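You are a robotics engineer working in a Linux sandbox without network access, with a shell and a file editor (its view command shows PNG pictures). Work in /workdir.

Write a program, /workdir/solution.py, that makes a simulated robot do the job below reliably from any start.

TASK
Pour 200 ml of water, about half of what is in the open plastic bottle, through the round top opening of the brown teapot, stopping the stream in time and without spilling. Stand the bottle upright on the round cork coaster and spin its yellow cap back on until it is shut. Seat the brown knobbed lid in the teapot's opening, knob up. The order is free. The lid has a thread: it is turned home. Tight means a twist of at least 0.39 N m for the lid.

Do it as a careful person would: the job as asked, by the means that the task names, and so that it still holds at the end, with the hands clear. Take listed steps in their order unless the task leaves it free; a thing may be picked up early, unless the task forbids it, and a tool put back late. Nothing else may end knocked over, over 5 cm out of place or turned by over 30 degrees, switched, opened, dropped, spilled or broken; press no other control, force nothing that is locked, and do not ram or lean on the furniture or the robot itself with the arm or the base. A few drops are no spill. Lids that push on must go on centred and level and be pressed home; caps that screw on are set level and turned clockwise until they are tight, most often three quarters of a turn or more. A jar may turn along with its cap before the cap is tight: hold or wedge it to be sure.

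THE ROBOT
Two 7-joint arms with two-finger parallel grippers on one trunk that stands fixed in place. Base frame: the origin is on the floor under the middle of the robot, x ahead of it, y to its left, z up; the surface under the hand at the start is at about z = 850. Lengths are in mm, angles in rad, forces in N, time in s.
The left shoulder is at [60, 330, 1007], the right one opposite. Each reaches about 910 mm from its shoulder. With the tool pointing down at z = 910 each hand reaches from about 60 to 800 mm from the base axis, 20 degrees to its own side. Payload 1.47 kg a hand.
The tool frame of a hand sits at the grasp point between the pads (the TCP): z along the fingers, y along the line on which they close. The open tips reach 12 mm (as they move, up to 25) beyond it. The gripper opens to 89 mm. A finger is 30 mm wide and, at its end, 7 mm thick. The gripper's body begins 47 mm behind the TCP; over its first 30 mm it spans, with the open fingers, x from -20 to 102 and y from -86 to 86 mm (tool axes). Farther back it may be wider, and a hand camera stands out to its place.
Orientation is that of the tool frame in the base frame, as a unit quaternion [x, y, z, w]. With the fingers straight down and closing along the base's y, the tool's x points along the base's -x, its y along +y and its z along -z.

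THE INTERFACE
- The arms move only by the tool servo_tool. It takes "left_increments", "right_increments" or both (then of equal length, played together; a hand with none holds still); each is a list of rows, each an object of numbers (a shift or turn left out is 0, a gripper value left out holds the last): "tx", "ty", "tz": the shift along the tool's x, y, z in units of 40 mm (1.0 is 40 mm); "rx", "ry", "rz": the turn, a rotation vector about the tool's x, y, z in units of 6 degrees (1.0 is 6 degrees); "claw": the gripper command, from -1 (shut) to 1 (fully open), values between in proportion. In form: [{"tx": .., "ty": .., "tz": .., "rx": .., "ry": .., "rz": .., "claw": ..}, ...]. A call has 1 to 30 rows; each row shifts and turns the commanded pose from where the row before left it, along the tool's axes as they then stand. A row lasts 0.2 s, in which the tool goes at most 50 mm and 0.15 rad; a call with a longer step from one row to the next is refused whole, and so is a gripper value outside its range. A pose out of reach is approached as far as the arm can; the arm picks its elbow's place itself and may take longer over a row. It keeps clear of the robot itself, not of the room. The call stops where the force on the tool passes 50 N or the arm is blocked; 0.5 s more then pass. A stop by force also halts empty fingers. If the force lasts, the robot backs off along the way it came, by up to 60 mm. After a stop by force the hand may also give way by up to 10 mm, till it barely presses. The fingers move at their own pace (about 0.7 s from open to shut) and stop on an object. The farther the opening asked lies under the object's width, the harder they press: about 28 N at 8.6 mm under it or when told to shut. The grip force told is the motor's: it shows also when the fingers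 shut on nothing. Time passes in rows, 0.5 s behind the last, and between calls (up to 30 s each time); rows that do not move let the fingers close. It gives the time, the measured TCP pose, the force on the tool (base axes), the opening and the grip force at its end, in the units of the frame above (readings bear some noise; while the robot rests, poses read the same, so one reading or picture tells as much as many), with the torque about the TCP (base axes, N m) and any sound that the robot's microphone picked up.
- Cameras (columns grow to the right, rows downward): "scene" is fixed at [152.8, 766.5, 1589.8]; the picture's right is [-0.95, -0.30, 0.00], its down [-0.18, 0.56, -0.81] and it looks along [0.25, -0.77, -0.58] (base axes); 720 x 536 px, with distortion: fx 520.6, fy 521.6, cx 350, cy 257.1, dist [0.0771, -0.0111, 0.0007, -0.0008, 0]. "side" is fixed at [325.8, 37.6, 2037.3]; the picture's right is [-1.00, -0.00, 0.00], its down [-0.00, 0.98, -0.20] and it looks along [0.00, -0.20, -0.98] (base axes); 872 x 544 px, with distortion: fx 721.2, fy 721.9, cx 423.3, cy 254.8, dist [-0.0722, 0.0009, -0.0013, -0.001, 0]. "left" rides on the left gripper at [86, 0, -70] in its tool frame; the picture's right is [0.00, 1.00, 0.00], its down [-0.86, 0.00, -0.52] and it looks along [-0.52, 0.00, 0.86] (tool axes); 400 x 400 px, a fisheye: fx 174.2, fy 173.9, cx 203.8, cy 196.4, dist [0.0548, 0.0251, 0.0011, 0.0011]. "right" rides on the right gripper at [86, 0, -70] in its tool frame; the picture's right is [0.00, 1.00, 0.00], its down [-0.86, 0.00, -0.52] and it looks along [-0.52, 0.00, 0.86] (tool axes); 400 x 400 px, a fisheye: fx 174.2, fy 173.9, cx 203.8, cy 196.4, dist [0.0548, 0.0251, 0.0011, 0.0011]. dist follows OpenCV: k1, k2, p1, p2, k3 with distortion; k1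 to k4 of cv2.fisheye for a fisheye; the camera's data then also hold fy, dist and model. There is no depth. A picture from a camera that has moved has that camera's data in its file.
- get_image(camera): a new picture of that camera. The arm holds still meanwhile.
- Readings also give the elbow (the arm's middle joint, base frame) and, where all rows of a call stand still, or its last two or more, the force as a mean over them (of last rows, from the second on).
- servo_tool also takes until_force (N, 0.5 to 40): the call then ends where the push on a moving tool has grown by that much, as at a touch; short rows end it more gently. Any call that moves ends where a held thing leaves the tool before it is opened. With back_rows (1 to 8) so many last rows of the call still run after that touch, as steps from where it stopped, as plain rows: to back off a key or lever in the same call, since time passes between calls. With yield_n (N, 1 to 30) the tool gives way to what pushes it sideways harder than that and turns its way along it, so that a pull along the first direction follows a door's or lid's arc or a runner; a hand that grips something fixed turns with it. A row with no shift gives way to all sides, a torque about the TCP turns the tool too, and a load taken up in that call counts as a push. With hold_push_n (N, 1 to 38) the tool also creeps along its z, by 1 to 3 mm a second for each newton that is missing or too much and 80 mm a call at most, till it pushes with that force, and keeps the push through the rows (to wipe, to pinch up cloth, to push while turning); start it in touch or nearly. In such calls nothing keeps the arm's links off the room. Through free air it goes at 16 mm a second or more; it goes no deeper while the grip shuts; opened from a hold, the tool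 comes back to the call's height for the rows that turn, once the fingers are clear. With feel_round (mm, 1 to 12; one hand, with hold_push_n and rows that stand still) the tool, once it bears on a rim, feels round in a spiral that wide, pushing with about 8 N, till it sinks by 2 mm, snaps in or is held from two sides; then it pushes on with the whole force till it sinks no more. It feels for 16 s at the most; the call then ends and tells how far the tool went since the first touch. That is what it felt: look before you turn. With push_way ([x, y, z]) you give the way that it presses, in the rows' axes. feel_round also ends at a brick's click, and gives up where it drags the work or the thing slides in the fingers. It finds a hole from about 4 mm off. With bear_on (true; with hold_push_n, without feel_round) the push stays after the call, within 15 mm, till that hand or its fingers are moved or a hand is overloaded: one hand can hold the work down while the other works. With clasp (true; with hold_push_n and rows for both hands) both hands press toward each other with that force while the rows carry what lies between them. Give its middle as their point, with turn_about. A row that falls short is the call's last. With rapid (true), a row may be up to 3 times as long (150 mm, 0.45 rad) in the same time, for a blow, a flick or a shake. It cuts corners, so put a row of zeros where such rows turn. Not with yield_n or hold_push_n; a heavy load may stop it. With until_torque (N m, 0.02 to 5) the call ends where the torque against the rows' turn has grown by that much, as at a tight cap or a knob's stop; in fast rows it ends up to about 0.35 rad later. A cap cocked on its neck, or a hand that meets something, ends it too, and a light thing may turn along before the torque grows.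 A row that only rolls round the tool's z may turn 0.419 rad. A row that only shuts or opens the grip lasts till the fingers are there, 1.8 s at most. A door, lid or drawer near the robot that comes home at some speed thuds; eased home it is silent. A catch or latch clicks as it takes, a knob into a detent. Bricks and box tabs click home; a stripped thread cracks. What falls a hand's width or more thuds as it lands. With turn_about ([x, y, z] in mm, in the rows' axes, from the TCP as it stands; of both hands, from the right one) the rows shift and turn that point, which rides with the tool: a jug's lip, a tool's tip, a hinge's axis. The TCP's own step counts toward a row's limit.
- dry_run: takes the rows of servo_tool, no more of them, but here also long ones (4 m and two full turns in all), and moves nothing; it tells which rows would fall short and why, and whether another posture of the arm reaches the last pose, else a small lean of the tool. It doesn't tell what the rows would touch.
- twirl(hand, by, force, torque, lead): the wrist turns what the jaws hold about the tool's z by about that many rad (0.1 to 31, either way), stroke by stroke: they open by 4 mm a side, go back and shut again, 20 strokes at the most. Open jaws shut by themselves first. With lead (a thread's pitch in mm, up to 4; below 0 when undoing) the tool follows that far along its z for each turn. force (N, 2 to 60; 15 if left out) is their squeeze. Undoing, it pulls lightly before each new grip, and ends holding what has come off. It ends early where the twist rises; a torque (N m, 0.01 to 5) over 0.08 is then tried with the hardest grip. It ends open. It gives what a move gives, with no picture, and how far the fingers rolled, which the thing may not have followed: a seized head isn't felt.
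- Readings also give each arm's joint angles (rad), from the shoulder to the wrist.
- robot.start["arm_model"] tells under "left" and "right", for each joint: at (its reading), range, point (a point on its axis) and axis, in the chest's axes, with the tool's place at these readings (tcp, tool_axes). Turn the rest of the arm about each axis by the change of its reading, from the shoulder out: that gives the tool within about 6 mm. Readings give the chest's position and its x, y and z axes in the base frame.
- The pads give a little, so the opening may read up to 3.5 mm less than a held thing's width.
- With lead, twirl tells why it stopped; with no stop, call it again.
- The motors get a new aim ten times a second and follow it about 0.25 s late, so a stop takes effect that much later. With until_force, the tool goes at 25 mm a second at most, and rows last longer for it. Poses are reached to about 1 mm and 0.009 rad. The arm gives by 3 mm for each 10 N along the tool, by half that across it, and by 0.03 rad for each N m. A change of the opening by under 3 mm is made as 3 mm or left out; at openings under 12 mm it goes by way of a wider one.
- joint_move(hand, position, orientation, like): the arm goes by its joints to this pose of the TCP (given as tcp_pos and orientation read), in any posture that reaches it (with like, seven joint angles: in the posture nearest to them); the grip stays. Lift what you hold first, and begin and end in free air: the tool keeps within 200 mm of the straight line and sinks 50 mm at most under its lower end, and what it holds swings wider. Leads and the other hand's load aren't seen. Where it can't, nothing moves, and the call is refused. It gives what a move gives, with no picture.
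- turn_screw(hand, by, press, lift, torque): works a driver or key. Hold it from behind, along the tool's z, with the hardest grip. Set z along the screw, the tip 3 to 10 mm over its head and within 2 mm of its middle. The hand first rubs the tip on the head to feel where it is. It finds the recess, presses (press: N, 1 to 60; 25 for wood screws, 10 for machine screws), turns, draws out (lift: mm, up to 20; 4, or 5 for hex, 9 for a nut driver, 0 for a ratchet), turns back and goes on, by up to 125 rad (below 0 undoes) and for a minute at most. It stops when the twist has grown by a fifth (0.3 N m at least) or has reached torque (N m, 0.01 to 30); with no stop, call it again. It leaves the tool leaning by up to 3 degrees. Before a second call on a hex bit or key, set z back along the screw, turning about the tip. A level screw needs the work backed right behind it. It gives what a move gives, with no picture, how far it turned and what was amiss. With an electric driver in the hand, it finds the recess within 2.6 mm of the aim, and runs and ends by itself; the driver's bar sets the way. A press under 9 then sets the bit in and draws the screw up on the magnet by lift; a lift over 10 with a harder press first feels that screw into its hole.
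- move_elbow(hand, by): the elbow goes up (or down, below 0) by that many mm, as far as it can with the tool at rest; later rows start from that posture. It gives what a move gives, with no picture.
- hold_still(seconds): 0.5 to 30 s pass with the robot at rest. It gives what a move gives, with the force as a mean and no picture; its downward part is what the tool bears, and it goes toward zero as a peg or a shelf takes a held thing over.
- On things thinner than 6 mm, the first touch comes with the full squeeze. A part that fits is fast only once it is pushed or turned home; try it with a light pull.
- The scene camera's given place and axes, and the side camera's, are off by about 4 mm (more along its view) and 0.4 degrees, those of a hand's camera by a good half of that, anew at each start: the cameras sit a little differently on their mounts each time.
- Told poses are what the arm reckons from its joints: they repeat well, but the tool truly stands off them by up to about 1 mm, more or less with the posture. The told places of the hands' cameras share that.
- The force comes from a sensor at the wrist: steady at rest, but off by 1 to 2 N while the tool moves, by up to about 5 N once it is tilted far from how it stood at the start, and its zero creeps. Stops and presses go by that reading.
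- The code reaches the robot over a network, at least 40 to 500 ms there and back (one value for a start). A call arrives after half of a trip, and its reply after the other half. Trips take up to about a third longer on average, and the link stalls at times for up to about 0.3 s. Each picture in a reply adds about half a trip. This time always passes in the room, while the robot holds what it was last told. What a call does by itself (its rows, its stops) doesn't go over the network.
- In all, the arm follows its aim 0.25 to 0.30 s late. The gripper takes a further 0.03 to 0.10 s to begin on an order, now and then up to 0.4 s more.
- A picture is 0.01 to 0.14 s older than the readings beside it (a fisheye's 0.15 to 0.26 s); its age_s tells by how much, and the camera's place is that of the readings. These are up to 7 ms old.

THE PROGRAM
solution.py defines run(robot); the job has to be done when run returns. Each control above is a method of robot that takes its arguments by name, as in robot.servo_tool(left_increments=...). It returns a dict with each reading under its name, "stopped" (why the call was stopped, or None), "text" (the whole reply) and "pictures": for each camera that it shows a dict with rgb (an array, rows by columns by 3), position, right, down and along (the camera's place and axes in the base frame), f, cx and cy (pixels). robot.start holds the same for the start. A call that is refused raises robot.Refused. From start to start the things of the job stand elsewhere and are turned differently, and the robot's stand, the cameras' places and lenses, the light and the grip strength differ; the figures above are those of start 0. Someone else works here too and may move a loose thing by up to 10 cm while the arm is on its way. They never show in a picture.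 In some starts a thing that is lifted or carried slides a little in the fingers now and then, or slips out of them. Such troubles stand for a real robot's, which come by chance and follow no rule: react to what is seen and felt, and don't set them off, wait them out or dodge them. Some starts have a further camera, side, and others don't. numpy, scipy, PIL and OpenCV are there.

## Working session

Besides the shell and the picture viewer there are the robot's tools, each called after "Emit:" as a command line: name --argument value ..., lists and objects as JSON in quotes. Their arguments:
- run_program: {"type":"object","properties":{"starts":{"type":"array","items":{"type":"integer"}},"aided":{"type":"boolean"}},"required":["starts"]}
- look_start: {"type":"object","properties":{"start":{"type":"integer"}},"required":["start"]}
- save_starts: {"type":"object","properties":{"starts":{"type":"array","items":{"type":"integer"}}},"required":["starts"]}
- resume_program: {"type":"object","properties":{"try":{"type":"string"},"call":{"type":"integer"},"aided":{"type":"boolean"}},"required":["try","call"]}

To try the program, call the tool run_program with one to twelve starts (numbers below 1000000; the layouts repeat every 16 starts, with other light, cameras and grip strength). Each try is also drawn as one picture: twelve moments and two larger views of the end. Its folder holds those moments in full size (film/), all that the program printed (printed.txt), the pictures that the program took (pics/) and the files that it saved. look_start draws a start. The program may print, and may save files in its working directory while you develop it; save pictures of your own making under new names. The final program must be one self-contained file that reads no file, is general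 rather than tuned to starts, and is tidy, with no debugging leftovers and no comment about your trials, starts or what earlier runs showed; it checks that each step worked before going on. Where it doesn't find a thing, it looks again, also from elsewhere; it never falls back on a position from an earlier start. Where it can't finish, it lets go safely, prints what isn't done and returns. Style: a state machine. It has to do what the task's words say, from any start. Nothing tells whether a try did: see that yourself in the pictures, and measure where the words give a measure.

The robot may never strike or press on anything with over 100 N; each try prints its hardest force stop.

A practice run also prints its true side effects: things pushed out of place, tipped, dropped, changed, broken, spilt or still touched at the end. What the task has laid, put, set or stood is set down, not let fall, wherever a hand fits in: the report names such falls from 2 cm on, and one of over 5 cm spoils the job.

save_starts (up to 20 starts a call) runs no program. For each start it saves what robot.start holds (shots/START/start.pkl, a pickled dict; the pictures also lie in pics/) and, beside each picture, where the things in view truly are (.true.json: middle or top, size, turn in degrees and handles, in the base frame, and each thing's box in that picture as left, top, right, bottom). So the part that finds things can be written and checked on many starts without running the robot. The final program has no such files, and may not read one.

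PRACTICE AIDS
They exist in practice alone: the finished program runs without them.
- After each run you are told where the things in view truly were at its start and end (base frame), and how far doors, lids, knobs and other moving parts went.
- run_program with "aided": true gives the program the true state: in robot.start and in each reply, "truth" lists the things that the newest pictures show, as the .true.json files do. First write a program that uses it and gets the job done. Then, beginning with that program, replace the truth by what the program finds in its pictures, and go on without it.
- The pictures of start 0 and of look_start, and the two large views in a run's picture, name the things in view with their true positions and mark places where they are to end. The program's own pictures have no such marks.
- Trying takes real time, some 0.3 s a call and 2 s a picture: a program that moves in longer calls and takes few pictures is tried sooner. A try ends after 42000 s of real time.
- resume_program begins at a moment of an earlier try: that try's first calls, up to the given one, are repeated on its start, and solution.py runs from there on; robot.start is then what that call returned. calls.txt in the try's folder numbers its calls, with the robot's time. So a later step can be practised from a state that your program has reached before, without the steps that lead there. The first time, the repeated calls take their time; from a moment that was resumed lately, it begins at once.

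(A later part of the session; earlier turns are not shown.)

View /workdir/v/a.png

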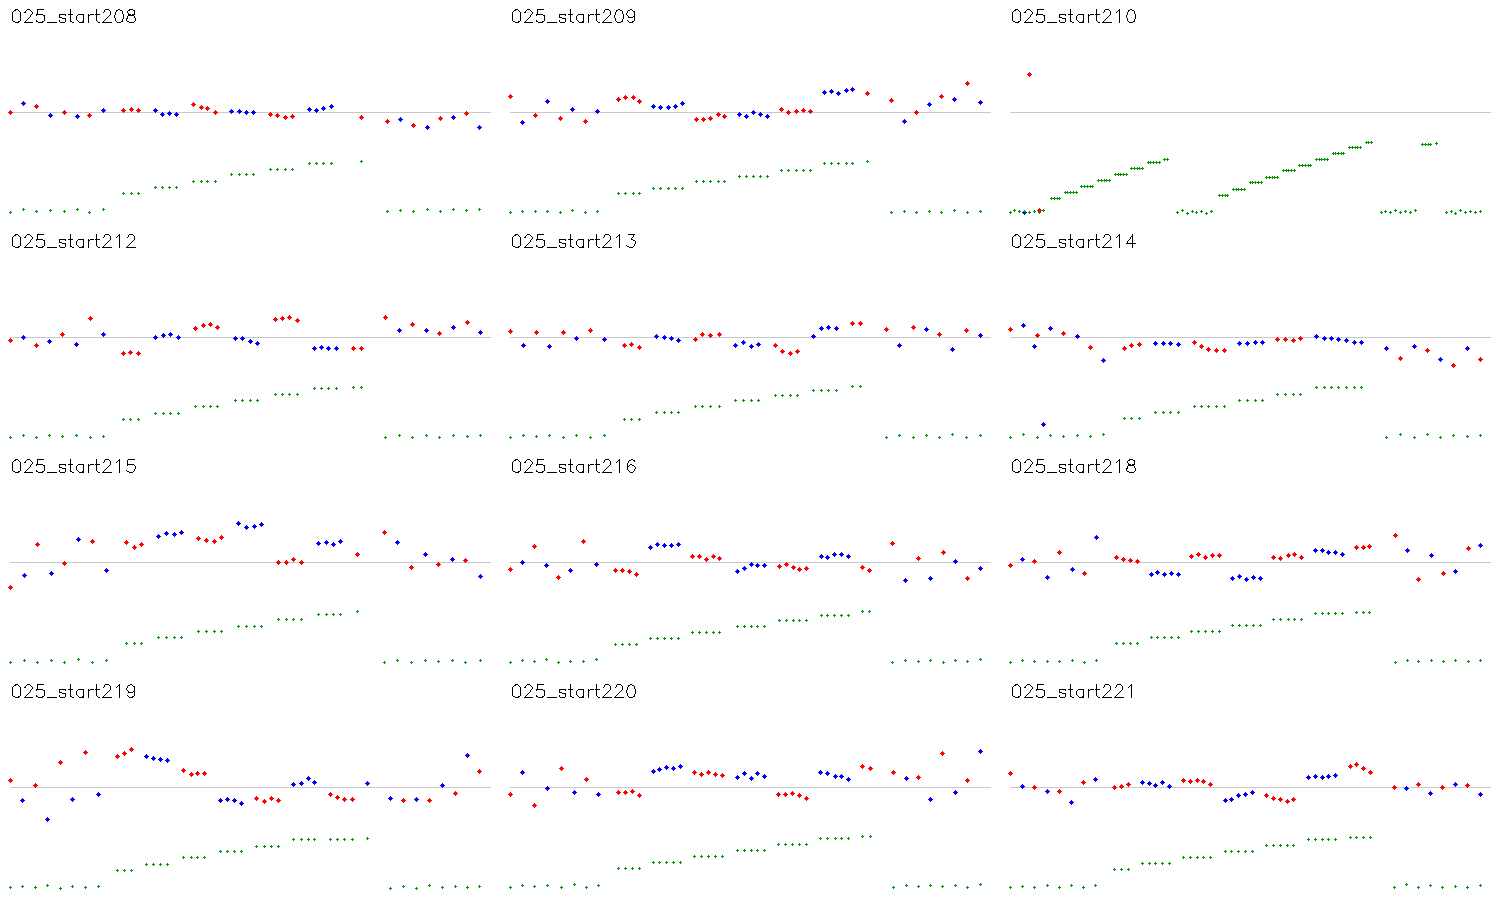

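```bash
cd /workdir && ls && wc -l src/*.py && cat src/a_arm.py src/c_gauge.py
```

```text
dev
pics
runs
shots
solution.py
src
src_v3a
start0
survey.py
v
  216 src/a_arm.py
  234 src/b_eye.py
   59 src/c_gauge.py
  136 src/c_rig.py
  181 src/d_plan.py
  254 src/e_hands.py
  247 src/f_job.py
 1327 total
"""Pour 200 ml from the bottle into the teapot, seat the teapot's lid, cap the bottle on the coaster.

The right hand pours, stands the bottle down, seats the lid and steadies the bottle; the left
hand screws the cap on. Lengths are in mm, angles in rad. A pose is (x, y, z, yaw, roll) of a
hand that is in one of two stances: pointing down, or pointing sideways along its yaw.
"""
from functools import partial

import cv2
import numpy as np
from scipy.spatial.transform import Rotation

TABLE = 850.0
CLUTTER = TABLE + 85            # the arms stay above this, whatever lies about
HIGH = TABLE + 340              # postures are changed at this height
PERCH = TABLE + 440             # a hand waits and looks round from this height

BOTTLE_HEIGHT, LIP_RADIUS = 213.0, 11.0
RIM = TABLE + 119               # top of the teapot
COASTER_HEIGHT, COASTER_RADIUS = 6.0, 50.0
GRIP_HEIGHT, GRIP_DEPTH = 109.0, 5.0            # the bottle's foot under, and its axis beyond, the grasp point
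PINCH_HEIGHTS = {"lid": 49.0, "cap": 26.0}      # the grasp point over the thing's underside

PITCH = np.radians(12)          # the sideways hand dips a little, which lifts its wrist
DOWN = np.diag([1.0, -1.0, -1.0])
SIDEWAYS = Rotation.from_rotvec([0, PITCH, 0]).as_matrix() @ np.array([[0, 0, 1], [0, -1, 0], [1, 0, 0.0]])
OTHER = {"left": "right", "right": "left"}


class Setback(Exception):
    """A step did not work out."""


class NoWay(Setback):
    """No variant of a route is clear."""

    def __init__(self, hand):
        super().__init__("the %s arm has no clear way there" % hand)


def heading(yaw):
    return np.stack([np.cos(yaw), np.sin(yaw), np.zeros_like(yaw)], -1)


def pose(xy, z, yaw, roll=0.0, ahead=0.0):
    """Poses (broadcast over all arguments), moved `ahead` along their yaw."""
    xy = np.asarray(xy, float)
    parts = xy[..., 0] + ahead * np.cos(yaw), xy[..., 1] + ahead * np.sin(yaw), z, yaw, roll
    return np.stack(np.broadcast_arrays(*parts), -1)


def orientation(poses, stance):
    return Rotation.from_euler("ZX", poses[..., 3:]).as_matrix() @ stance


def variants(*choices):
    return [grid.ravel() for grid in np.meshgrid(*choices, indexing="ij")]


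def distance(a, b):
    return float(np.linalg.norm(np.subtract(a[:2], b[:2])))


# ------------------------------------------------------------------------------- arm model

# Balls (x, y, z, radius) that cover the wrist and the gripper, in the tool's frame.
HAND_BALLS = np.array(
    [[0, 0, -246, 44], [0, 0, -200, 42], [0, 0, -150, 45], [50, 0, -100, 20], [80, 0, -82, 26]]
    + [[0, side * y, z, r] for y, z, r in ((10, -115, 46), (28, -70, 24), (60, -45, 20), (45, 0, 17))
       for side in (-1, 1)], float)
LINK_RADII = np.array([60, 60, 58, 54, 54, 54, 50, 48, 50, 44, 44.0])
MAST_BALLS = np.array([[-95, 0, z, 45] for z in range(800, 1500, 60)] + [[-60, 0, 1500, 90]], float)


def least_gap(centres, radii, balls):
    """For each set of centres, the least gap to any of the balls."""
    apart = np.linalg.norm(centres[:, :, None] - balls[..., :3], axis=-1)
    return (apart - radii[:, None] - balls[..., 3]).min(axis=(1, 2))


class Room:
    """What a moving arm keeps clear of, and what it carries (balls in the tool's frame)."""

    def __init__(self, things, other_arm, hand_floor, load):
        self.things, self.other_arm, self.hand_floor, self.load = things, other_arm, hand_floor, load


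class Arm:
    """Kinematics and clearances of one arm, for many postures at once."""

    def __init__(self, start, hand):
        model = start["arm_model"][hand]
        origin, axes = np.array(start["chest position"]), np.array(start["chest axes"])
        self.at = np.array(model["at"])
        self.low, self.high = np.array(model["range"]).T
        self.point = np.array(model["point"]) @ axes + origin
        self.axis = np.array(model["axis"]) @ axes
        self.axis /= np.linalg.norm(self.axis, axis=1, keepdims=True)
        self.tcp = np.array(model["tcp"]) @ axes + origin
        self.tool = Rotation.from_matrix((np.array(model["tool_axes"]) @ axes).T).as_matrix()
        self.cross = np.cross(np.eye(3), self.axis[:, None])
        column = [[*self.point[0, :2], self.point[0, 2] - drop, 66] for drop in (20, 90, 160, 230)]
        self.stand = np.vstack([column, MAST_BALLS])

    def forward(self, joints):
        """The tool's place and axes, and each joint's point and axis."""
        change = np.atleast_2d(joints) - self.at
        sin, versin = np.sin(change)[..., None, None], 1 - np.cos(change)[..., None, None]
        turn, shift = np.tile(np.eye(3), (len(change), 1, 1)), np.zeros((len(change), 3))
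        points, axes = np.empty((2, len(change), 7, 3))
        for j, cross in enumerate(self.cross):
            points[:, j], axes[:, j] = turn @ self.point[j] + shift, turn @ self.axis[j]
            turn = turn @ (np.eye(3) + sin[:, j] * cross + versin[:, j] * (cross @ cross))
            shift = points[:, j] - turn @ self.point[j]
        return turn @ self.tcp + shift, turn @ self.tool, points, axes

    @staticmethod
    def jacobian(tcp, points, axes):
        return np.concatenate([np.cross(axes, tcp[:, None] - points) / 200, axes], axis=2)

    def solve(self, joints, places, turns, steps):
        """Move the joints as little as may be toward the poses, as the servo does."""
        for _ in range(steps):
            tcp, tool, points, axes = self.forward(joints)
            twist = Rotation.from_matrix(turns @ tool.transpose(0, 2, 1)).as_rotvec()
            error = np.hstack([(places - tcp) / 200, twist])
            jac = self.jacobian(tcp, points, axes)
            square = jac.transpose(0, 2, 1) @ jac + 1e-3 * np.eye(6)
            step = (jac @ np.linalg.solve(square, error[..., None]))[..., 0]
            step /= np.maximum(1, 2 * np.abs(step).max(axis=1, keepdims=True))
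            joints = np.clip(joints + step, self.low, self.high)
        return joints, np.linalg.norm(error, axis=1) < 0.01

    def balls(self, joints, load=None):
        """Centres and radii of balls that cover the arm, from the shoulder to what it holds."""
        tcp, tool, points, axes = self.forward(joints)
        shoulder, elbow, wrist = points[:, 1], points[:, 3], points[:, 4]
        upper = points[:, 2] - shoulder
        fore = axes[:, 4] * np.sign(np.sum(axes[:, 4] * (wrist - elbow), axis=1, keepdims=True))
        links = [shoulder + 55 * axes[:, 1], shoulder - 55 * axes[:, 1],
                 shoulder + 0.35 * upper, shoulder + 0.7 * upper,
                 elbow + 45 * axes[:, 3], elbow - 45 * axes[:, 3],
                 wrist - 255 * fore, wrist - 170 * fore, wrist - 85 * fore,
                 wrist + 38 * axes[:, 5], wrist - 38 * axes[:, 5]]
        riding = HAND_BALLS if load is None else np.vstack([HAND_BALLS, load])
        hand = tcp[:, None] + riding[:, :3] @ tool.transpose(0, 2, 1)
        return np.hstack([np.stack(links, 1), hand]), np.concatenate([LINK_RADII, riding[:, 3]])

    def strain(self, joints, room):
        """How near each posture is to trouble: 0 with room to spare, infinite if it won't do."""
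        centres, radii = self.balls(joints, room.load)
        fingers = len(LINK_RADII) + len(HAND_BALLS)
        under = centres[..., 2] - radii
        far_floor = np.where(centres[..., 0] > 740, TABLE + 135, 0)
        tcp, _, points, axes = self.forward(joints)
        jac = self.jacobian(tcp, points, axes)
        ease = np.sqrt(np.abs(np.linalg.eigvalsh(jac.transpose(0, 2, 1) @ jac)[:, 0]))

        def own_gap(these, those):
            balls = np.dstack([centres[:, those], np.tile(radii[those], (len(centres), 1))])
            return least_gap(centres[:, these], radii[these], balls[:, None])

        margins_and_comforts = (
            ((under - np.maximum(far_floor, CLUTTER))[:, 4:11].min(1), 40),
            ((under - np.maximum(far_floor, room.hand_floor))[:, 11:fingers].min(1), 15),
            (least_gap(centres[:, 4:14], radii[4:14], room.things) - 10, 60),
            (least_gap(centres[:, 14:], radii[14:], room.things) - 3, 30),
            (least_gap(centres, radii, room.other_arm) - 10, 80),
            (least_gap(centres[:, 6:], radii[6:], self.stand) - 5, 50),
            (own_gap(slice(9, None), slice(0, 4)), 40),
            (own_gap(slice(14, None), slice(4, 8)), 40),
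            (np.minimum(joints - self.low, self.high - joints).min(1) - 0.08, 0.35),
            (ease - 0.09, 0.15))
        return sum(np.where(margin < 0, np.inf, np.maximum(0, 1 - margin / comfort) ** 2)
                   for margin, comfort in margins_and_comforts)

    def follow(self, joints, route, stance, room):
        """Play variants of a route (a list of poses); the end postures and the worst strains."""
        route = np.stack(np.broadcast_arrays(np.zeros((len(joints), 5)), *route)[1:])
        joints, worst = joints.copy(), np.zeros(len(joints))
        for begin, end in zip(route, route[1:]):
            steps = max(1, int(np.ceil(np.abs((end - begin) / [45, 45, 45, 0.25, 0.25]).max())))
            for share in np.linspace(0, 1, steps + 1)[1:]:
                live = np.isfinite(worst)
                if not live.any():
                    return joints, worst
                poses = (begin + share * (end - begin))[live]
                joints[live], there = self.solve(joints[live], poses[:, :3], orientation(poses, stance), 3)
                strain = np.where(there, self.strain(joints[live], room), np.inf)
                worst[live] = np.maximum(worst[live], strain)
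        return joints, worst

    def postures(self, joints, poses, stance, room, tries=30):
        """Fit postures for each of the poses: their joints, and the pose that each is for."""
        which = np.repeat(np.arange(len(poses)), tries)
        spread = np.random.default_rng(0).uniform(-1, 1, (len(which), 7))
        seeds = spread * [2.5, 0.9, 2.5, 0.8, 2.8, 1.0, 2.7] + [0, 0, 0, 2, 0, 1.3, 0]
        seeds[::tries] = joints
        seeds[1::tries, :6] = joints[:6]
        found, there = self.solve(seeds, poses[which, :3], orientation(poses[which], stance), 35)
        fit = there & np.isfinite(self.strain(found, room))
        return found[fit], which[fit]

    def swing_strain(self, joints, goals, room):
        """The cost of going to each goal by the joints alone."""
        worst = np.zeros(len(goals))
        for share in np.linspace(0, 1, 16)[1:]:
            centres, radii = self.balls(joints + share * (goals - joints))
            least = np.min([(centres[:, 4:, 2] - radii[4:]).min(1) - CLUTTER - 60,
                            least_gap(centres[:, 4:], radii[4:], room.things) - 20,
                            least_gap(centres, radii, room.other_arm) - 10,
                            least_gap(centres[:, 6:], radii[6:], self.stand)], axis=0)
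            worst = np.maximum(worst, np.where(least < 0, np.inf, np.maximum(0, 1 - least / 60) ** 2))
        return worst + 0.06 * np.linalg.norm((goals - joints) * [1.5, 2, 1.5, 1, 1, 1, 0.4], axis=1)


# ------------------------------------------------------------------------------------ dose

NEWTONS_PER_ML = 0.00981
# What a bottle of this shape has let out, in ml, once it has rested at a tilt, in degrees.
TILTS = np.array([58, 66, 70, 75, 78, 81, 84, 87, 92, 96, 102.0])
DRAINED = np.array([0, 35, 62, 114, 150, 197, 256, 324, 433, 505, 570.0])
DRAIN_TIME = 3.0                # s, the lag with which the water follows the tilt
LIKELY_LACK = 140.0             # ml, what that bottle lacks when it holds twice the dose


class Gauge:
    """Reckons what has been poured from the bottle's tilt and from the load on the wrist.

    The fill is not sure, so every fill is played through, and each counts by how likely it is and
    how well it explains the weighings. The sensor's zero creeps, hangs on the tilt and shifts
    with each move.
    """

    def __init__(self, clock, tilt):
        self.lacking, self.gain = variants(np.arange(20, 450, 2.0), [0.97, 0.985, 1, 1.015, 1.03])
        self.doubt = ((self.gain - 1) / 0.012) ** 2 + 3 * np.log1p(((self.lacking - LIKELY_LACK) / 6) ** 2)
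        self.belief = np.full(len(self.gain), 1 / len(self.gain))
        self.out = np.zeros(len(self.gain))
        self.clock, self.tilt, self.moves = clock, tilt, 0
        self.weighings, self.zeros = [], []

    def due(self, tilt):
        return self.gain * (np.interp(tilt, TILTS, DRAINED) - self.lacking)

    def run_to(self, clock):
        share = 1 - np.exp(-max(clock - self.clock, 0) / DRAIN_TIME)
        self.out = self.out + share * np.maximum(self.due(self.tilt) - self.out, 0)
        self.clock = max(clock, self.clock)

    def note_tilt(self, clock, tilt):
        self.run_to(clock)
        self.tilt, self.moves = tilt, self.moves + 1

    def note_load(self, load, clock):
        self.run_to(clock)
        self.weighings.append([clock, self.tilt, self.moves])
        self.zeros.append(load / NEWTONS_PER_ML + self.out)
        time, tilt, move = (np.array(self.weighings) - self.weighings[0]).T
        spread = (np.eye(len(time)) + 1.5 ** 2 * np.minimum.outer(time, time) + 0.5 ** 2 * np.outer(tilt, tilt)
                  + 12 ** 2 * np.equal.outer(move, move) + 1e6)
        zeros = np.array(self.zeros) - self.zeros[0]
        misfit = np.sum(zeros * np.linalg.solve(spread, zeros), axis=0) + self.doubt
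        self.belief = np.exp((misfit.min() - misfit) / 2)
        self.belief /= self.belief.sum()

    def poured(self, seconds_on=0.0):
        """What is out now, or will be after so many more seconds at this tilt."""
        flowing = np.maximum(self.due(self.tilt) - self.out, 0)
        return float(self.belief @ (self.out + (1 - np.exp(-seconds_on / DRAIN_TIME)) * flowing))

    def tilt_for(self, amount):
        return float(np.interp(self.belief @ (self.lacking + amount / self.gain), DRAINED, TILTS))
```

```bash
cd /workdir && cat src/e_hands.py
```

```text
# -------------------------------------------------------------------------------- handling

DOSE = 200.0                    # ml
THINGS = "teapot", "bottle", "lid", "coaster", "cap"
SQUEEZE = {"bottle": 52.5, "lid": 0, "cap": 0}          # openings asked for; the bottle's wall is thin
WIDTHS = {"bottle": (53.5, 66), "lid": (14, 25), "cap": (26, 36)}


class Handler(Planner):
    """The small acts that the steps of the job are made of."""

    def __init__(self, robot):
        super().__init__(robot)
        self.eye = Eye(self.rig)
        self.missing = set(THINGS)
        self.taken_from = {}
        self.first_hold = np.zeros(2)
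        self.poured = 0.0

    def look(self, hand):
        return self.eye.look(hand, self.held[hand])

    def neck(self, ring):
        """The shape that the bottle's neck is known by."""
        return "cap on the bottle" if self.done["cap"] else ring

    def lose(self, name):
        self.missing.add(name)
        raise Setback("the %s is not where it was" % name)

    def confirm(self, view, name, leeway, shape=None, foot=TABLE, play=0.0):
        """Make sure that a thing is within the leeway of its known place; where the view has it."""
        place, match = view.find(shape or name, self.at[name], leeway + 10, foot, play)
        if match < SHAPES[shape or name].enough or distance(place, self.at[name]) > leeway:
            self.lose(name)
        return place[:2]

    def centre_on(self, hand, name, looks, shape=None, foot=TABLE):
        """Find a thing's middle from two opposite sides, so that the camera's own error cancels."""
        views, places = [], []
        for look in looks:
            self.rig.move(hand, look)
            views.append(self.look(hand))
            if name == self.held[OTHER[hand]]:
                places.append(views[-1].find(shape, self.at[name], 9, foot)[0][:2])
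            else:
                places.append(self.confirm(views[-1], name, 25, shape, foot))
        if distance(*places) > 22:
            self.lose(name)
        self.at[name] = np.mean(places, axis=0)
        return views

    def grip(self, hand, name):
        self.rig.jaws(hand, SQUEEZE[name])
        self.held[hand], self.taken_from[hand] = name, self.rig.aim[hand]
        self.check_grip(hand)

    def has_grip(self, hand):
        narrowest, widest = WIDTHS[self.held[hand]]
        return narrowest < self.rig.gap(hand) < widest

    def check_grip(self, hand):
        if not self.has_grip(hand):
            raise Setback("the %s is not in the fingers as it should be" % self.held[hand])

    def check_bottle(self):
        """Make sure that the bottle is still held, and make up for how it has slid; the view of it."""
        self.check_grip("right")
        view = self.look("right")
        slide, lean = self.eye.hold_on_bottle(view) - self.first_hold
        if slide > 3 and not self.done["cap"]:
            self.grip_height = GRIP_HEIGHT + slide
            if abs(lean - self.lean) > np.radians(6):
                self.lean = np.clip(lean, -1.3 * PITCH, PITCH)
                self.rig.adopt("right", Rotation.from_rotvec([0, -self.lean, 0]).as_matrix() @ SIDEWAYS)
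        return view

    def let_go(self, hand):
        """Open the fingers and draw them off: back from the bottle, up from what was pinched."""
        aim = self.rig.aim[hand]
        sideways = self.rig.stance[hand] is not DOWN
        self.rig.jaws(hand, 89 if sideways else 60)
        self.held[hand] = None
        if sideways:
            self.grip_height, self.lean = GRIP_HEIGHT, 0.0
            self.rig.move(hand, pose(aim[:2], aim[2], aim[3], 0, GRIP_DEPTH - STAND_OFF), step=15)
        else:
            self.rig.move(hand, pose(aim[:2], aim[2] + 35, aim[3]), step=10)

    def grasp_bottle(self, lifting, sequel):
        """Close the right hand round the standing bottle, from the side."""
        rig, xy, foot = self.rig, self.at["bottle"], self.bottle_foot()
        height = foot + GRIP_HEIGHT
        rig.jaws("right", 89)
        yaw, far = variants(YAWS, [35] if lifting else [35, 110])
        route = [pose(xy, HIGH - 20, yaw, 0, -STAND_OFF - far), pose(xy, height + 100, yaw, 0, -STAND_OFF - 20),
                 pose(xy, height, yaw, 0, -STAND_OFF), pose(xy, height, yaw, 0, -GRIP_DEPTH)]
        route += [pose(xy, CARRY, yaw, 0, -GRIP_DEPTH)] * lifting
        route = self.swing_to("right", SIDEWAYS, route, self.room("right", ignoring="bottle"), far / 400, sequel)
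        yaw = route[0, 3]
        for waypoint in route[1:3]:
            self.at["bottle"] = self.confirm(self.look("right"), "bottle", 22, self.neck("ring from aslant"), foot)
            rig.move("right", waypoint + [*(self.at["bottle"] - xy), 0, 0, 0], step=20)
        stand_off, across = rig.aim["right"], heading(yaw + np.pi / 2)[:2]
        try:
            for back in (40, GRIP_DEPTH, GRIP_DEPTH):
                seen = self.confirm(self.look("right"), "bottle", 25, self.neck("ring from the side"), foot, 3)
                self.at["bottle"] = self.at["bottle"] + across * (across @ (seen - self.at["bottle"]))
                rig.move("right", pose(self.at["bottle"], height, yaw, 0, -back), step=15)
        except Setback:
            rig.move("right", stand_off, step=15)
            raise
        self.grip("right", "bottle")

    def carry_bottle(self, xy, foot):
        """Bring the held bottle upright over a place."""
        yaws = self.rig.aim["right"][3] + np.radians(np.arange(-170, 171, 10))
        route, _ = self.choose("right", self.stand_route(xy, foot, yaws), self.room("right"))
        self.rig.move("right", route[0], step=25)
        self.check_bottle()

    def lower_bottle(self, foot):
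        """Set the bottle down straight under where it is held, by touch, and let go of it."""
        aim = self.rig.aim["right"]
        if aim[2] > foot + self.grip_height + 25:
            self.rig.move("right", pose(aim[:2], foot + self.grip_height + 25, aim[3]), step=20)
        self.check_bottle()
        lowest = foot + self.grip_height - 15
        if self.rig.touch_down("right", lowest, 4) < lowest + 1:
            raise Setback("the bottle finds nothing to stand on")
        self.at["bottle"] = aim[:2] + GRIP_DEPTH * heading(aim[3])[:2]
        self.let_go("right")

    def pinch(self, hand, name):
        """Pick a small round thing off the table, from above."""
        rig, xy, height = self.rig, self.at[name], TABLE + PINCH_HEIGHTS[name]
        rig.jaws(hand, 60)
        yaw, half_turn, look = variants(YAWS[::2], [-np.pi, np.pi], [TABLE + 120, TABLE + 250])
        last = yaw + half_turn
        route = [pose(xy, HIGH, yaw), pose(xy, look, yaw), pose(xy, look, last), pose(xy, height, last), pose(xy, HIGH, last)]
        route = self.swing_to(hand, DOWN, route, self.room(hand, floor=TABLE - 30), (look - TABLE) / 150)
        self.centre_on(hand, name, route[1:3])
        xy, yaw = self.at[name], route[-1, 3]
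        rig.move(hand, pose(xy, height + 30, yaw))
        self.confirm(self.look(hand), name, 11)
        if rig.touch_down(hand, height + 1, 8, step=4) > height + 4:
            raise Setback("something is in the way of the fingers")
        rig.settle(hand, pose(xy, height, yaw))
        self.confirm(self.look(hand), name, 11)
        self.grip(hand, name)
        rig.move(hand, pose(xy, height + 15, yaw), step=8)
        self.check_grip(hand)

    def hold_over(self, hand, target, top, aside, shape=None, foot=TABLE):
        """Carry the pinched thing to just over the top of its target, lined up on the target's middle."""
        rig, xy, resting = self.rig, self.at[target], top + PINCH_HEIGHTS[self.held[hand]]
        self.rise(hand)
        turn, half_turn, above, shift = variants(np.radians(np.arange(-300, 301, 20)), [-np.pi, np.pi], [40, 0], [0, 50])
        near, yaw = self.drawn_in(hand, xy, shift), rig.aim[hand][3] + turn
        last = yaw + half_turn
        route = [pose(near, resting + 45 + above, yaw, 0, -aside), pose(near, resting + 45, yaw, 0, -aside),
                 pose(near, resting + 45, last, 0, -aside), pose(xy, resting + 20, last), pose(xy, resting - 10, last)]
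        route, _ = self.choose(hand, route, self.room(hand, ignoring=target), (40 - above) / 100 + shift / 40)
        rig.move(hand, route[0])
        self.check_grip(hand)
        self.centre_on(hand, target, route[1:3], shape, foot)
        rig.move(hand, pose(self.at[target], resting + 20, route[-1, 3]))
        rig.settle(hand, pose(self.at[target], resting + 10, route[-1, 3]))
        self.check_grip(hand)
        return resting

    def put_back(self, hand):
        """Set what the hand holds down where it was taken."""
        rig, aim, home = self.rig, self.rig.aim[hand], self.taken_from[hand]
        if self.held[hand] == "bottle":
            if distance(aim, home) > 15:
                rig.move(hand, pose(aim[:2], CARRY, aim[3]), step=15)
                self.carry_bottle(self.at["bottle"], home[2] - GRIP_HEIGHT)
            self.lower_bottle(home[2] - GRIP_HEIGHT)
        else:
            self.rise(hand)
            turn, height = variants(YAWS, [HIGH, HIGH - 60])
            route = [pose(home[:2], z, rig.aim[hand][3] + turn) for z in (height, home[2] + 15)]
            rig.move(hand, *self.choose(hand, route, self.room(hand, floor=TABLE - 30))[0])
            rig.touch_down(hand, home[2] - 8, 3)
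            self.let_go(hand)

    def tip(self, way, gauge, *tilts):
        stopped = self.rig.glide("right", [self.pour_pose(way, degrees) for degrees in tilts])
        tilt = np.degrees(np.arccos((self.rig.turn("right") @ SIDEWAYS[2])[2]))
        gauge.note_tilt(self.rig.now["clock"] - 0.15 - 0.2 * len(tilts), tilt)
        if stopped:
            raise Setback(stopped)

    def weigh_at_rest(self, way, gauge):
        """Several weighings with a nudge between them, which evens out the sensor's shifts."""
        for nudge in (1, 0) * 4:
            self.tip(way, gauge, DRY_TILT - nudge)
            gauge.note_load(*self.rig.weigh("right", 0.5))

    def stream(self, way, gauge, amount):
        """Tilt step by step, weighing in between, till the amount is out; then cut the stream."""
        tilt = max(DRY_TILT + 8, gauge.tilt_for(gauge.poured()) if gauge.poured() > 20 else 0)
        try:
            self.tip(way, gauge, *np.linspace(DRY_TILT, tilt, 8)[1:])
            began = stepped = gauge.clock
            while gauge.poured(1.5) < amount:
                if gauge.clock - began > 150:
                    raise Setback("the water does not come")
                step = min(gauge.tilt_for(amount + 9) - gauge.tilt, 3, LAST_TILT - tilt)
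                if step > 0.3 and gauge.clock - stepped > 5:
                    self.confirm(self.check_bottle(), "teapot", 22, "side of the teapot")
                    tilt = gauge.tilt + step
                    self.tip(way, gauge, tilt)
                    stepped = gauge.clock
                gauge.note_load(*self.rig.weigh("right", 0.5))
        finally:
            self.tip(way, gauge, *np.linspace(tilt, DRY_TILT, 7)[1:])

    def dose(self, way):
        """Pour what is still missing, and weigh the bottle before and after."""
        gauge, before = Gauge(self.rig.now["clock"], DRY_TILT), self.poured
        try:
            self.weigh_at_rest(way, gauge)
            for _ in range(3):
                if before + gauge.poured() < DOSE - 7:
                    self.stream(way, gauge, DOSE - before)
                    self.weigh_at_rest(way, gauge)
        finally:
            self.poured = before + gauge.poured()

    def check_lid(self, home):
        """Feel with the parted fingertips for the lid's dome, which stands higher unless the lid is seated.

        They end round the knob and well over the dome, which they would catch on in turning.
        """
        self.rig.jaws("right", 30)
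        dome = self.rig.touch_down("right", home - 10, 3)
        self.rig.move("right", pose(self.rig.aim["right"][:2], dome + 6.5, self.rig.aim["right"][3]))
        if not home - 9 < dome < home + 0.5:
            self.rig.jaws("right", SQUEEZE["lid"])
            raise Setback("the lid does not sit in the opening")

    def cap_is_caught(self):
        """Nudge the cap to and fro along the pads: once it is over the neck, the neck holds it back."""
        rig, pushes = self.rig, []
        aim, at_rest = rig.aim["left"] + [0, 0, 1.5, 0, 0], np.array(rig.now["left_force"])
        for way in heading(aim[3] + np.array([0, np.pi])):
            rig.glide("left", [aim, pose(aim[:2] + 5 * way[:2], aim[2], aim[3])])
            pushes.append(way @ (at_rest - rig.now["left_force"]))
            rig.glide("left", [aim])
        return min(pushes) > 1 and sum(pushes) > 4
```

```bash
cd /workdir && cat src/f_job.py
```

```text
# ------------------------------------------------------------------------------------- job

TWIST = 0.5                     # N m, safely over the 0.39 that counts as tight
THREAD_PITCH = 3.0
LID_SINK, CAP_SINK = 10.0, 6.4  # how far each drops past the rim when it is centred
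ATTEMPTS = 5

# For each goal: the state that begins it, the things that it needs, and its wording.
GOALS = {"pour": ("study_teapot", {"bottle", "teapot"}, "200 ml poured into the teapot"),
         "stand": ("take_bottle", {"bottle", "coaster"}, "the bottle stood on the coaster"),
         "lid": ("take_lid", {"lid", "teapot"}, "the lid seated in the teapot"),
         "cap": ("take_cap", {"cap", "bottle"}, "the cap screwed onto the bottle")}
LOOKOUTS = (("left", *PARKS["left"]), ("right", (400, -120), np.pi), ("right", *PARKS["right"]),
            ("left", (380, 180), np.pi))


class Job(Handler):
    """The state machine. Each state does one step, checks it and names the next state."""

    def run(self):
        state = "survey"
        while state != "finish":
            try:
                state = getattr(self, state)()
            except Setback as setback:
                print("%s: %s" % (state, setback))
                self.setbacks[self.goal] += 1
                state = "recover" if self.setbacks[self.goal] < ATTEMPTS + 3 else "finish"
        print("poured about %.0f ml" % self.poured)
        for goal, (_, _, wording) in GOALS.items():
            if not self.done[goal]:
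                print("NOT DONE:", wording)

    def next_goal(self):
        for goal, (state, things, _) in GOALS.items():
            if not self.done[goal] and self.setbacks[goal] < ATTEMPTS and not things & self.missing:
                self.goal = goal
                return state
        return "finish"

    def seek_on_coaster(self, views):
        """Against the cork the bottle hardly stands out, so there any sign of it will do."""
        fits = [(part, *view.find(part, self.at["bottle"], 32, self.bottle_foot()))
                for view in views for part in ("bottle", self.neck("ring from aslant"))]
        signs = [place[:2] for part, place, match in fits if match > SHAPES[part].enough]
        if signs:
            self.at["bottle"] = np.median(signs, axis=0)
            self.missing.remove("bottle")

    def pick_out(self, views, rivalry):
        """Note the places of the missing things that stand out from their rivals in the views."""
        if "bottle" in self.missing and "bottle" in self.at and self.bottle_foot() > TABLE:
            self.seek_on_coaster(views)
        for name in (name for name in THINGS if name in self.missing):
            if name == "cap" and "bottle" not in self.missing:
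                for view in views:
                    view.hide_neck(self.at["bottle"])
            teapot = None if "teapot" in self.missing else self.at["teapot"]
            xy, matches, rival = search(views, name, teapot, self.at.get(name))
            if matches and rival < rivalry:
                self.at[name] = xy
                self.missing.remove(name)

    def survey(self):
        """Look from more and more places till the missing things are found; from more after setbacks."""
        views = [self.look(hand) for hand in OTHER]
        for count, (hand, xy, yaw) in enumerate(LOOKOUTS, 1):
            try:
                self.perch(hand, xy, yaw)
            except NoWay:
                continue
            views.append(self.look(hand))
            if count >= self.setbacks[self.goal]:
                self.pick_out(views, 0.72)
            if not self.missing:
                break
        self.pick_out(views, 1.0)
        for name in sorted(self.missing):
            print("survey: the %s is not to be found" % name)
        return self.next_goal()

    def study_teapot(self):
        """Look into the teapot from two sides, for its middle and the way that its spout points."""
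        xy = self.at["teapot"]
        self.park("left")
        self.rig.jaws("right", 89)
        yaw, half_turn, shift = variants(YAWS[::2], [-np.pi, np.pi], [0, 70])
        near = self.drawn_in("right", xy, shift)
        route = [pose(self.drawn_in("right", xy, 2.5 * shift), HIGH, yaw),
                 pose(near, RIM + 100, yaw, 0, -50), pose(near, RIM + 100, yaw + half_turn, 0, -50)]
        route = self.swing_to("right", DOWN, route, self.room("right"), shift / 140)
        views = self.centre_on("right", "teapot", route[1:])
        self.spout = np.argmax(sum(view.spout_votes(self.at["teapot"]) for view in views)) * 2 * np.pi / len(ROUND)
        return "take_bottle"

    def take_bottle(self):
        self.park("left")
        self.grasp_bottle(True, self.cost_of_pouring if self.goal == "pour" else self.cost_of_standing)
        self.first_hold = np.nan_to_num(self.eye.hold_on_bottle(self.look("right")))
        aim = self.rig.aim["right"]
        self.rig.move("right", pose(aim[:2], aim[2] + 12, aim[3]), step=5)
        self.check_grip("right")
        self.rig.move("right", pose(aim[:2], CARRY, aim[3]), step=20)
        self.check_bottle()
        return "pour" if self.goal == "pour" else "stand_bottle"

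    def pour(self):
        rig = self.rig
        turn, side, lift = variants(np.radians(np.arange(-170, 171, 10)), [-1, 1], LIFTS)
        ways = np.array([rig.aim["right"][3] + turn, side, lift])
        route, k = self.choose("right", self.pour_route(ways), self.room("right", floor=TABLE + 42), lift / 40,
                               self.cost_of_standing)
        way = ways[:, k]
        try:
            rig.move("right", *route[:2], step=22)
            self.confirm(self.check_bottle(), "teapot", 20)
            rig.move("right", *self.pour_route(way)[2:4], step=15)
            self.confirm(self.check_bottle(), "teapot", 20, "side of the teapot")
            self.dose(way)
            self.done["pour"] = True
        finally:
            aim = rig.aim["right"]
            rig.move("right", pose(aim[:2], CARRY, aim[3], np.clip(aim[4], *np.radians([-LOOK_TILT, LOOK_TILT]))),
                     pose(aim[:2], CARRY, aim[3]), step=22)
        self.goal = "stand"
        return "recover" if "coaster" in self.missing else "stand_bottle"

    def stand_bottle(self):
        for _ in range(3):
            self.carry_bottle(self.at["coaster"], TABLE + COASTER_HEIGHT)
            place, match = self.look("left").find("coaster", self.at["coaster"], 120, TABLE)
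            if match < SHAPES["coaster"].enough or distance(place, self.at["coaster"]) < 15:
                break
            self.at["coaster"] = place[:2]
        self.lower_bottle(TABLE + COASTER_HEIGHT)
        self.check_standing()
        return self.next_goal()

    def check_standing(self):
        """From just behind the bottle, see that it stands upright, with the coaster evenly round it."""
        self.done["stand"] = False
        view = self.look("right")
        self.confirm(view, "bottle", 25, self.neck("ring from the side"), TABLE + COASTER_HEIGHT, 3)
        if distance(self.confirm(view, "coaster", 20, "coaster under the bottle"), self.at["bottle"]) > 18:
            raise Setback("the bottle is not in the middle of the coaster")
        self.done["stand"] = True
        self.rise("right")

    def take_lid(self):
        self.park("left")
        self.pinch("right", "lid")
        return "seat_lid"

    def seat_lid(self):
        """Lower the lid into the opening and turn it till it is tight or plainly turns free."""
        home = self.hold_over("right", "teapot", RIM, 55) - LID_SINK
        self.confirm(self.look("right"), "teapot", 14, "side of the teapot")
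        if self.rig.touch_down("right", home - 8, 4) < home - 7:
            raise Setback("the lid finds nothing to rest on")
        self.check_lid(home)
        self.rig.work("right", "twirl", hand="right", by=7, force=12, torque=TWIST)
        self.check_lid(home)
        self.done["lid"] = True
        self.let_go("right")
        self.rise("right")
        return self.next_goal()

    def take_cap(self):
        self.park("right")
        self.pinch("left", "cap")
        return "steady_bottle"

    def steady_bottle(self):
        """The cap waits high beside the bottle, or farther off, while the right hand takes hold."""
        top, shoulder = np.append(self.at["bottle"], TABLE + 470), self.rig.arms["left"].point[1] + [0, 0, 200]
        crowding = self.cost_of_crowding("right", [[*point, 120] for point in np.linspace(top, shoulder, 4)])
        try:
            self.perch("left", self.at["bottle"] + [30, 170], None)
            self.grasp_bottle(False, crowding)
        except NoWay:
            self.park("left")
            self.grasp_bottle(False, crowding)
        return "set_cap"

    def set_cap(self):
        """Feel the cap onto the neck; the fingers open only once it has dropped over the lip."""
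        rig, foot = self.rig, self.bottle_foot()
        resting = self.hold_over("left", "bottle", foot + BOTTLE_HEIGHT, 15, "ring from above", foot)
        touch = rig.touch_down("left", resting - 23, 4)
        if touch < resting - 21:
            raise Setback("the cap finds nothing to rest on")
        if touch > resting - 4 or not self.cap_is_caught():
            rig.work("left", "servo_tool", left_increments=[{}] * 3, hold_push_n=9, feel_round=5)
            if rig.place("left")[2] > touch - 3.5 or not self.cap_is_caught():
                raise Setback("the cap does not find the neck")
        self.check_grip("left")
        aim = rig.aim["left"]
        rig.jaws("left", 40)
        rig.settle("left", pose((aim[:2] + self.at["bottle"]) / 2, resting - CAP_SINK + 1, aim[3]))
        return "turn_cap"

    def turn_cap(self):
        """Turn till the twist says tight. A cap that binds early is cocked, and is undone again."""
        turned = 0.0
        for _ in range(2):
            reply = self.rig.work("left", "twirl", hand="left", by=15, force=20, torque=TWIST, lead=THREAD_PITCH)
            turned += reply["fingers rolled"]
            if reply["stopped"]:
                break
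        if turned < 3 or "rose to the torque" not in (reply["stopped"] or ""):
            self.rig.work("left", "twirl", hand="left", by=-10, force=20, torque=2 * TWIST, lead=-THREAD_PITCH)
            raise Setback("the cap does not turn home: %s" % reply["stopped"])
        self.done["cap"] = True
        self.let_go("left")
        self.park("left")
        self.let_go("right")
        return "check_cap"

    def check_cap(self):
        self.done["cap"] = self.look("right").shows("cap on the bottle", self.at["bottle"], 30, self.bottle_foot(), 3)
        if not self.done["cap"]:
            self.lose("cap")
        if self.done["stand"]:
            self.goal = "stand"
            self.check_standing()
        self.rise("right")
        return self.next_goal()

    def recover(self):
        """Set down what the hands hold and draw them clear; what they have lost is looked for anew."""
        for hand in OTHER:
            if self.held[hand] and not self.has_grip(hand):
                self.missing.add(self.held[hand])
                self.let_go(hand)
        self.park("left")
        if self.held["right"]:
            self.put_back("right")
        self.rise("right")
        if self.held["left"]:
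            self.park("right")
            self.put_back("left")
            self.rise("left")
        return "survey"


def run(robot):
    Job(robot).run()
```

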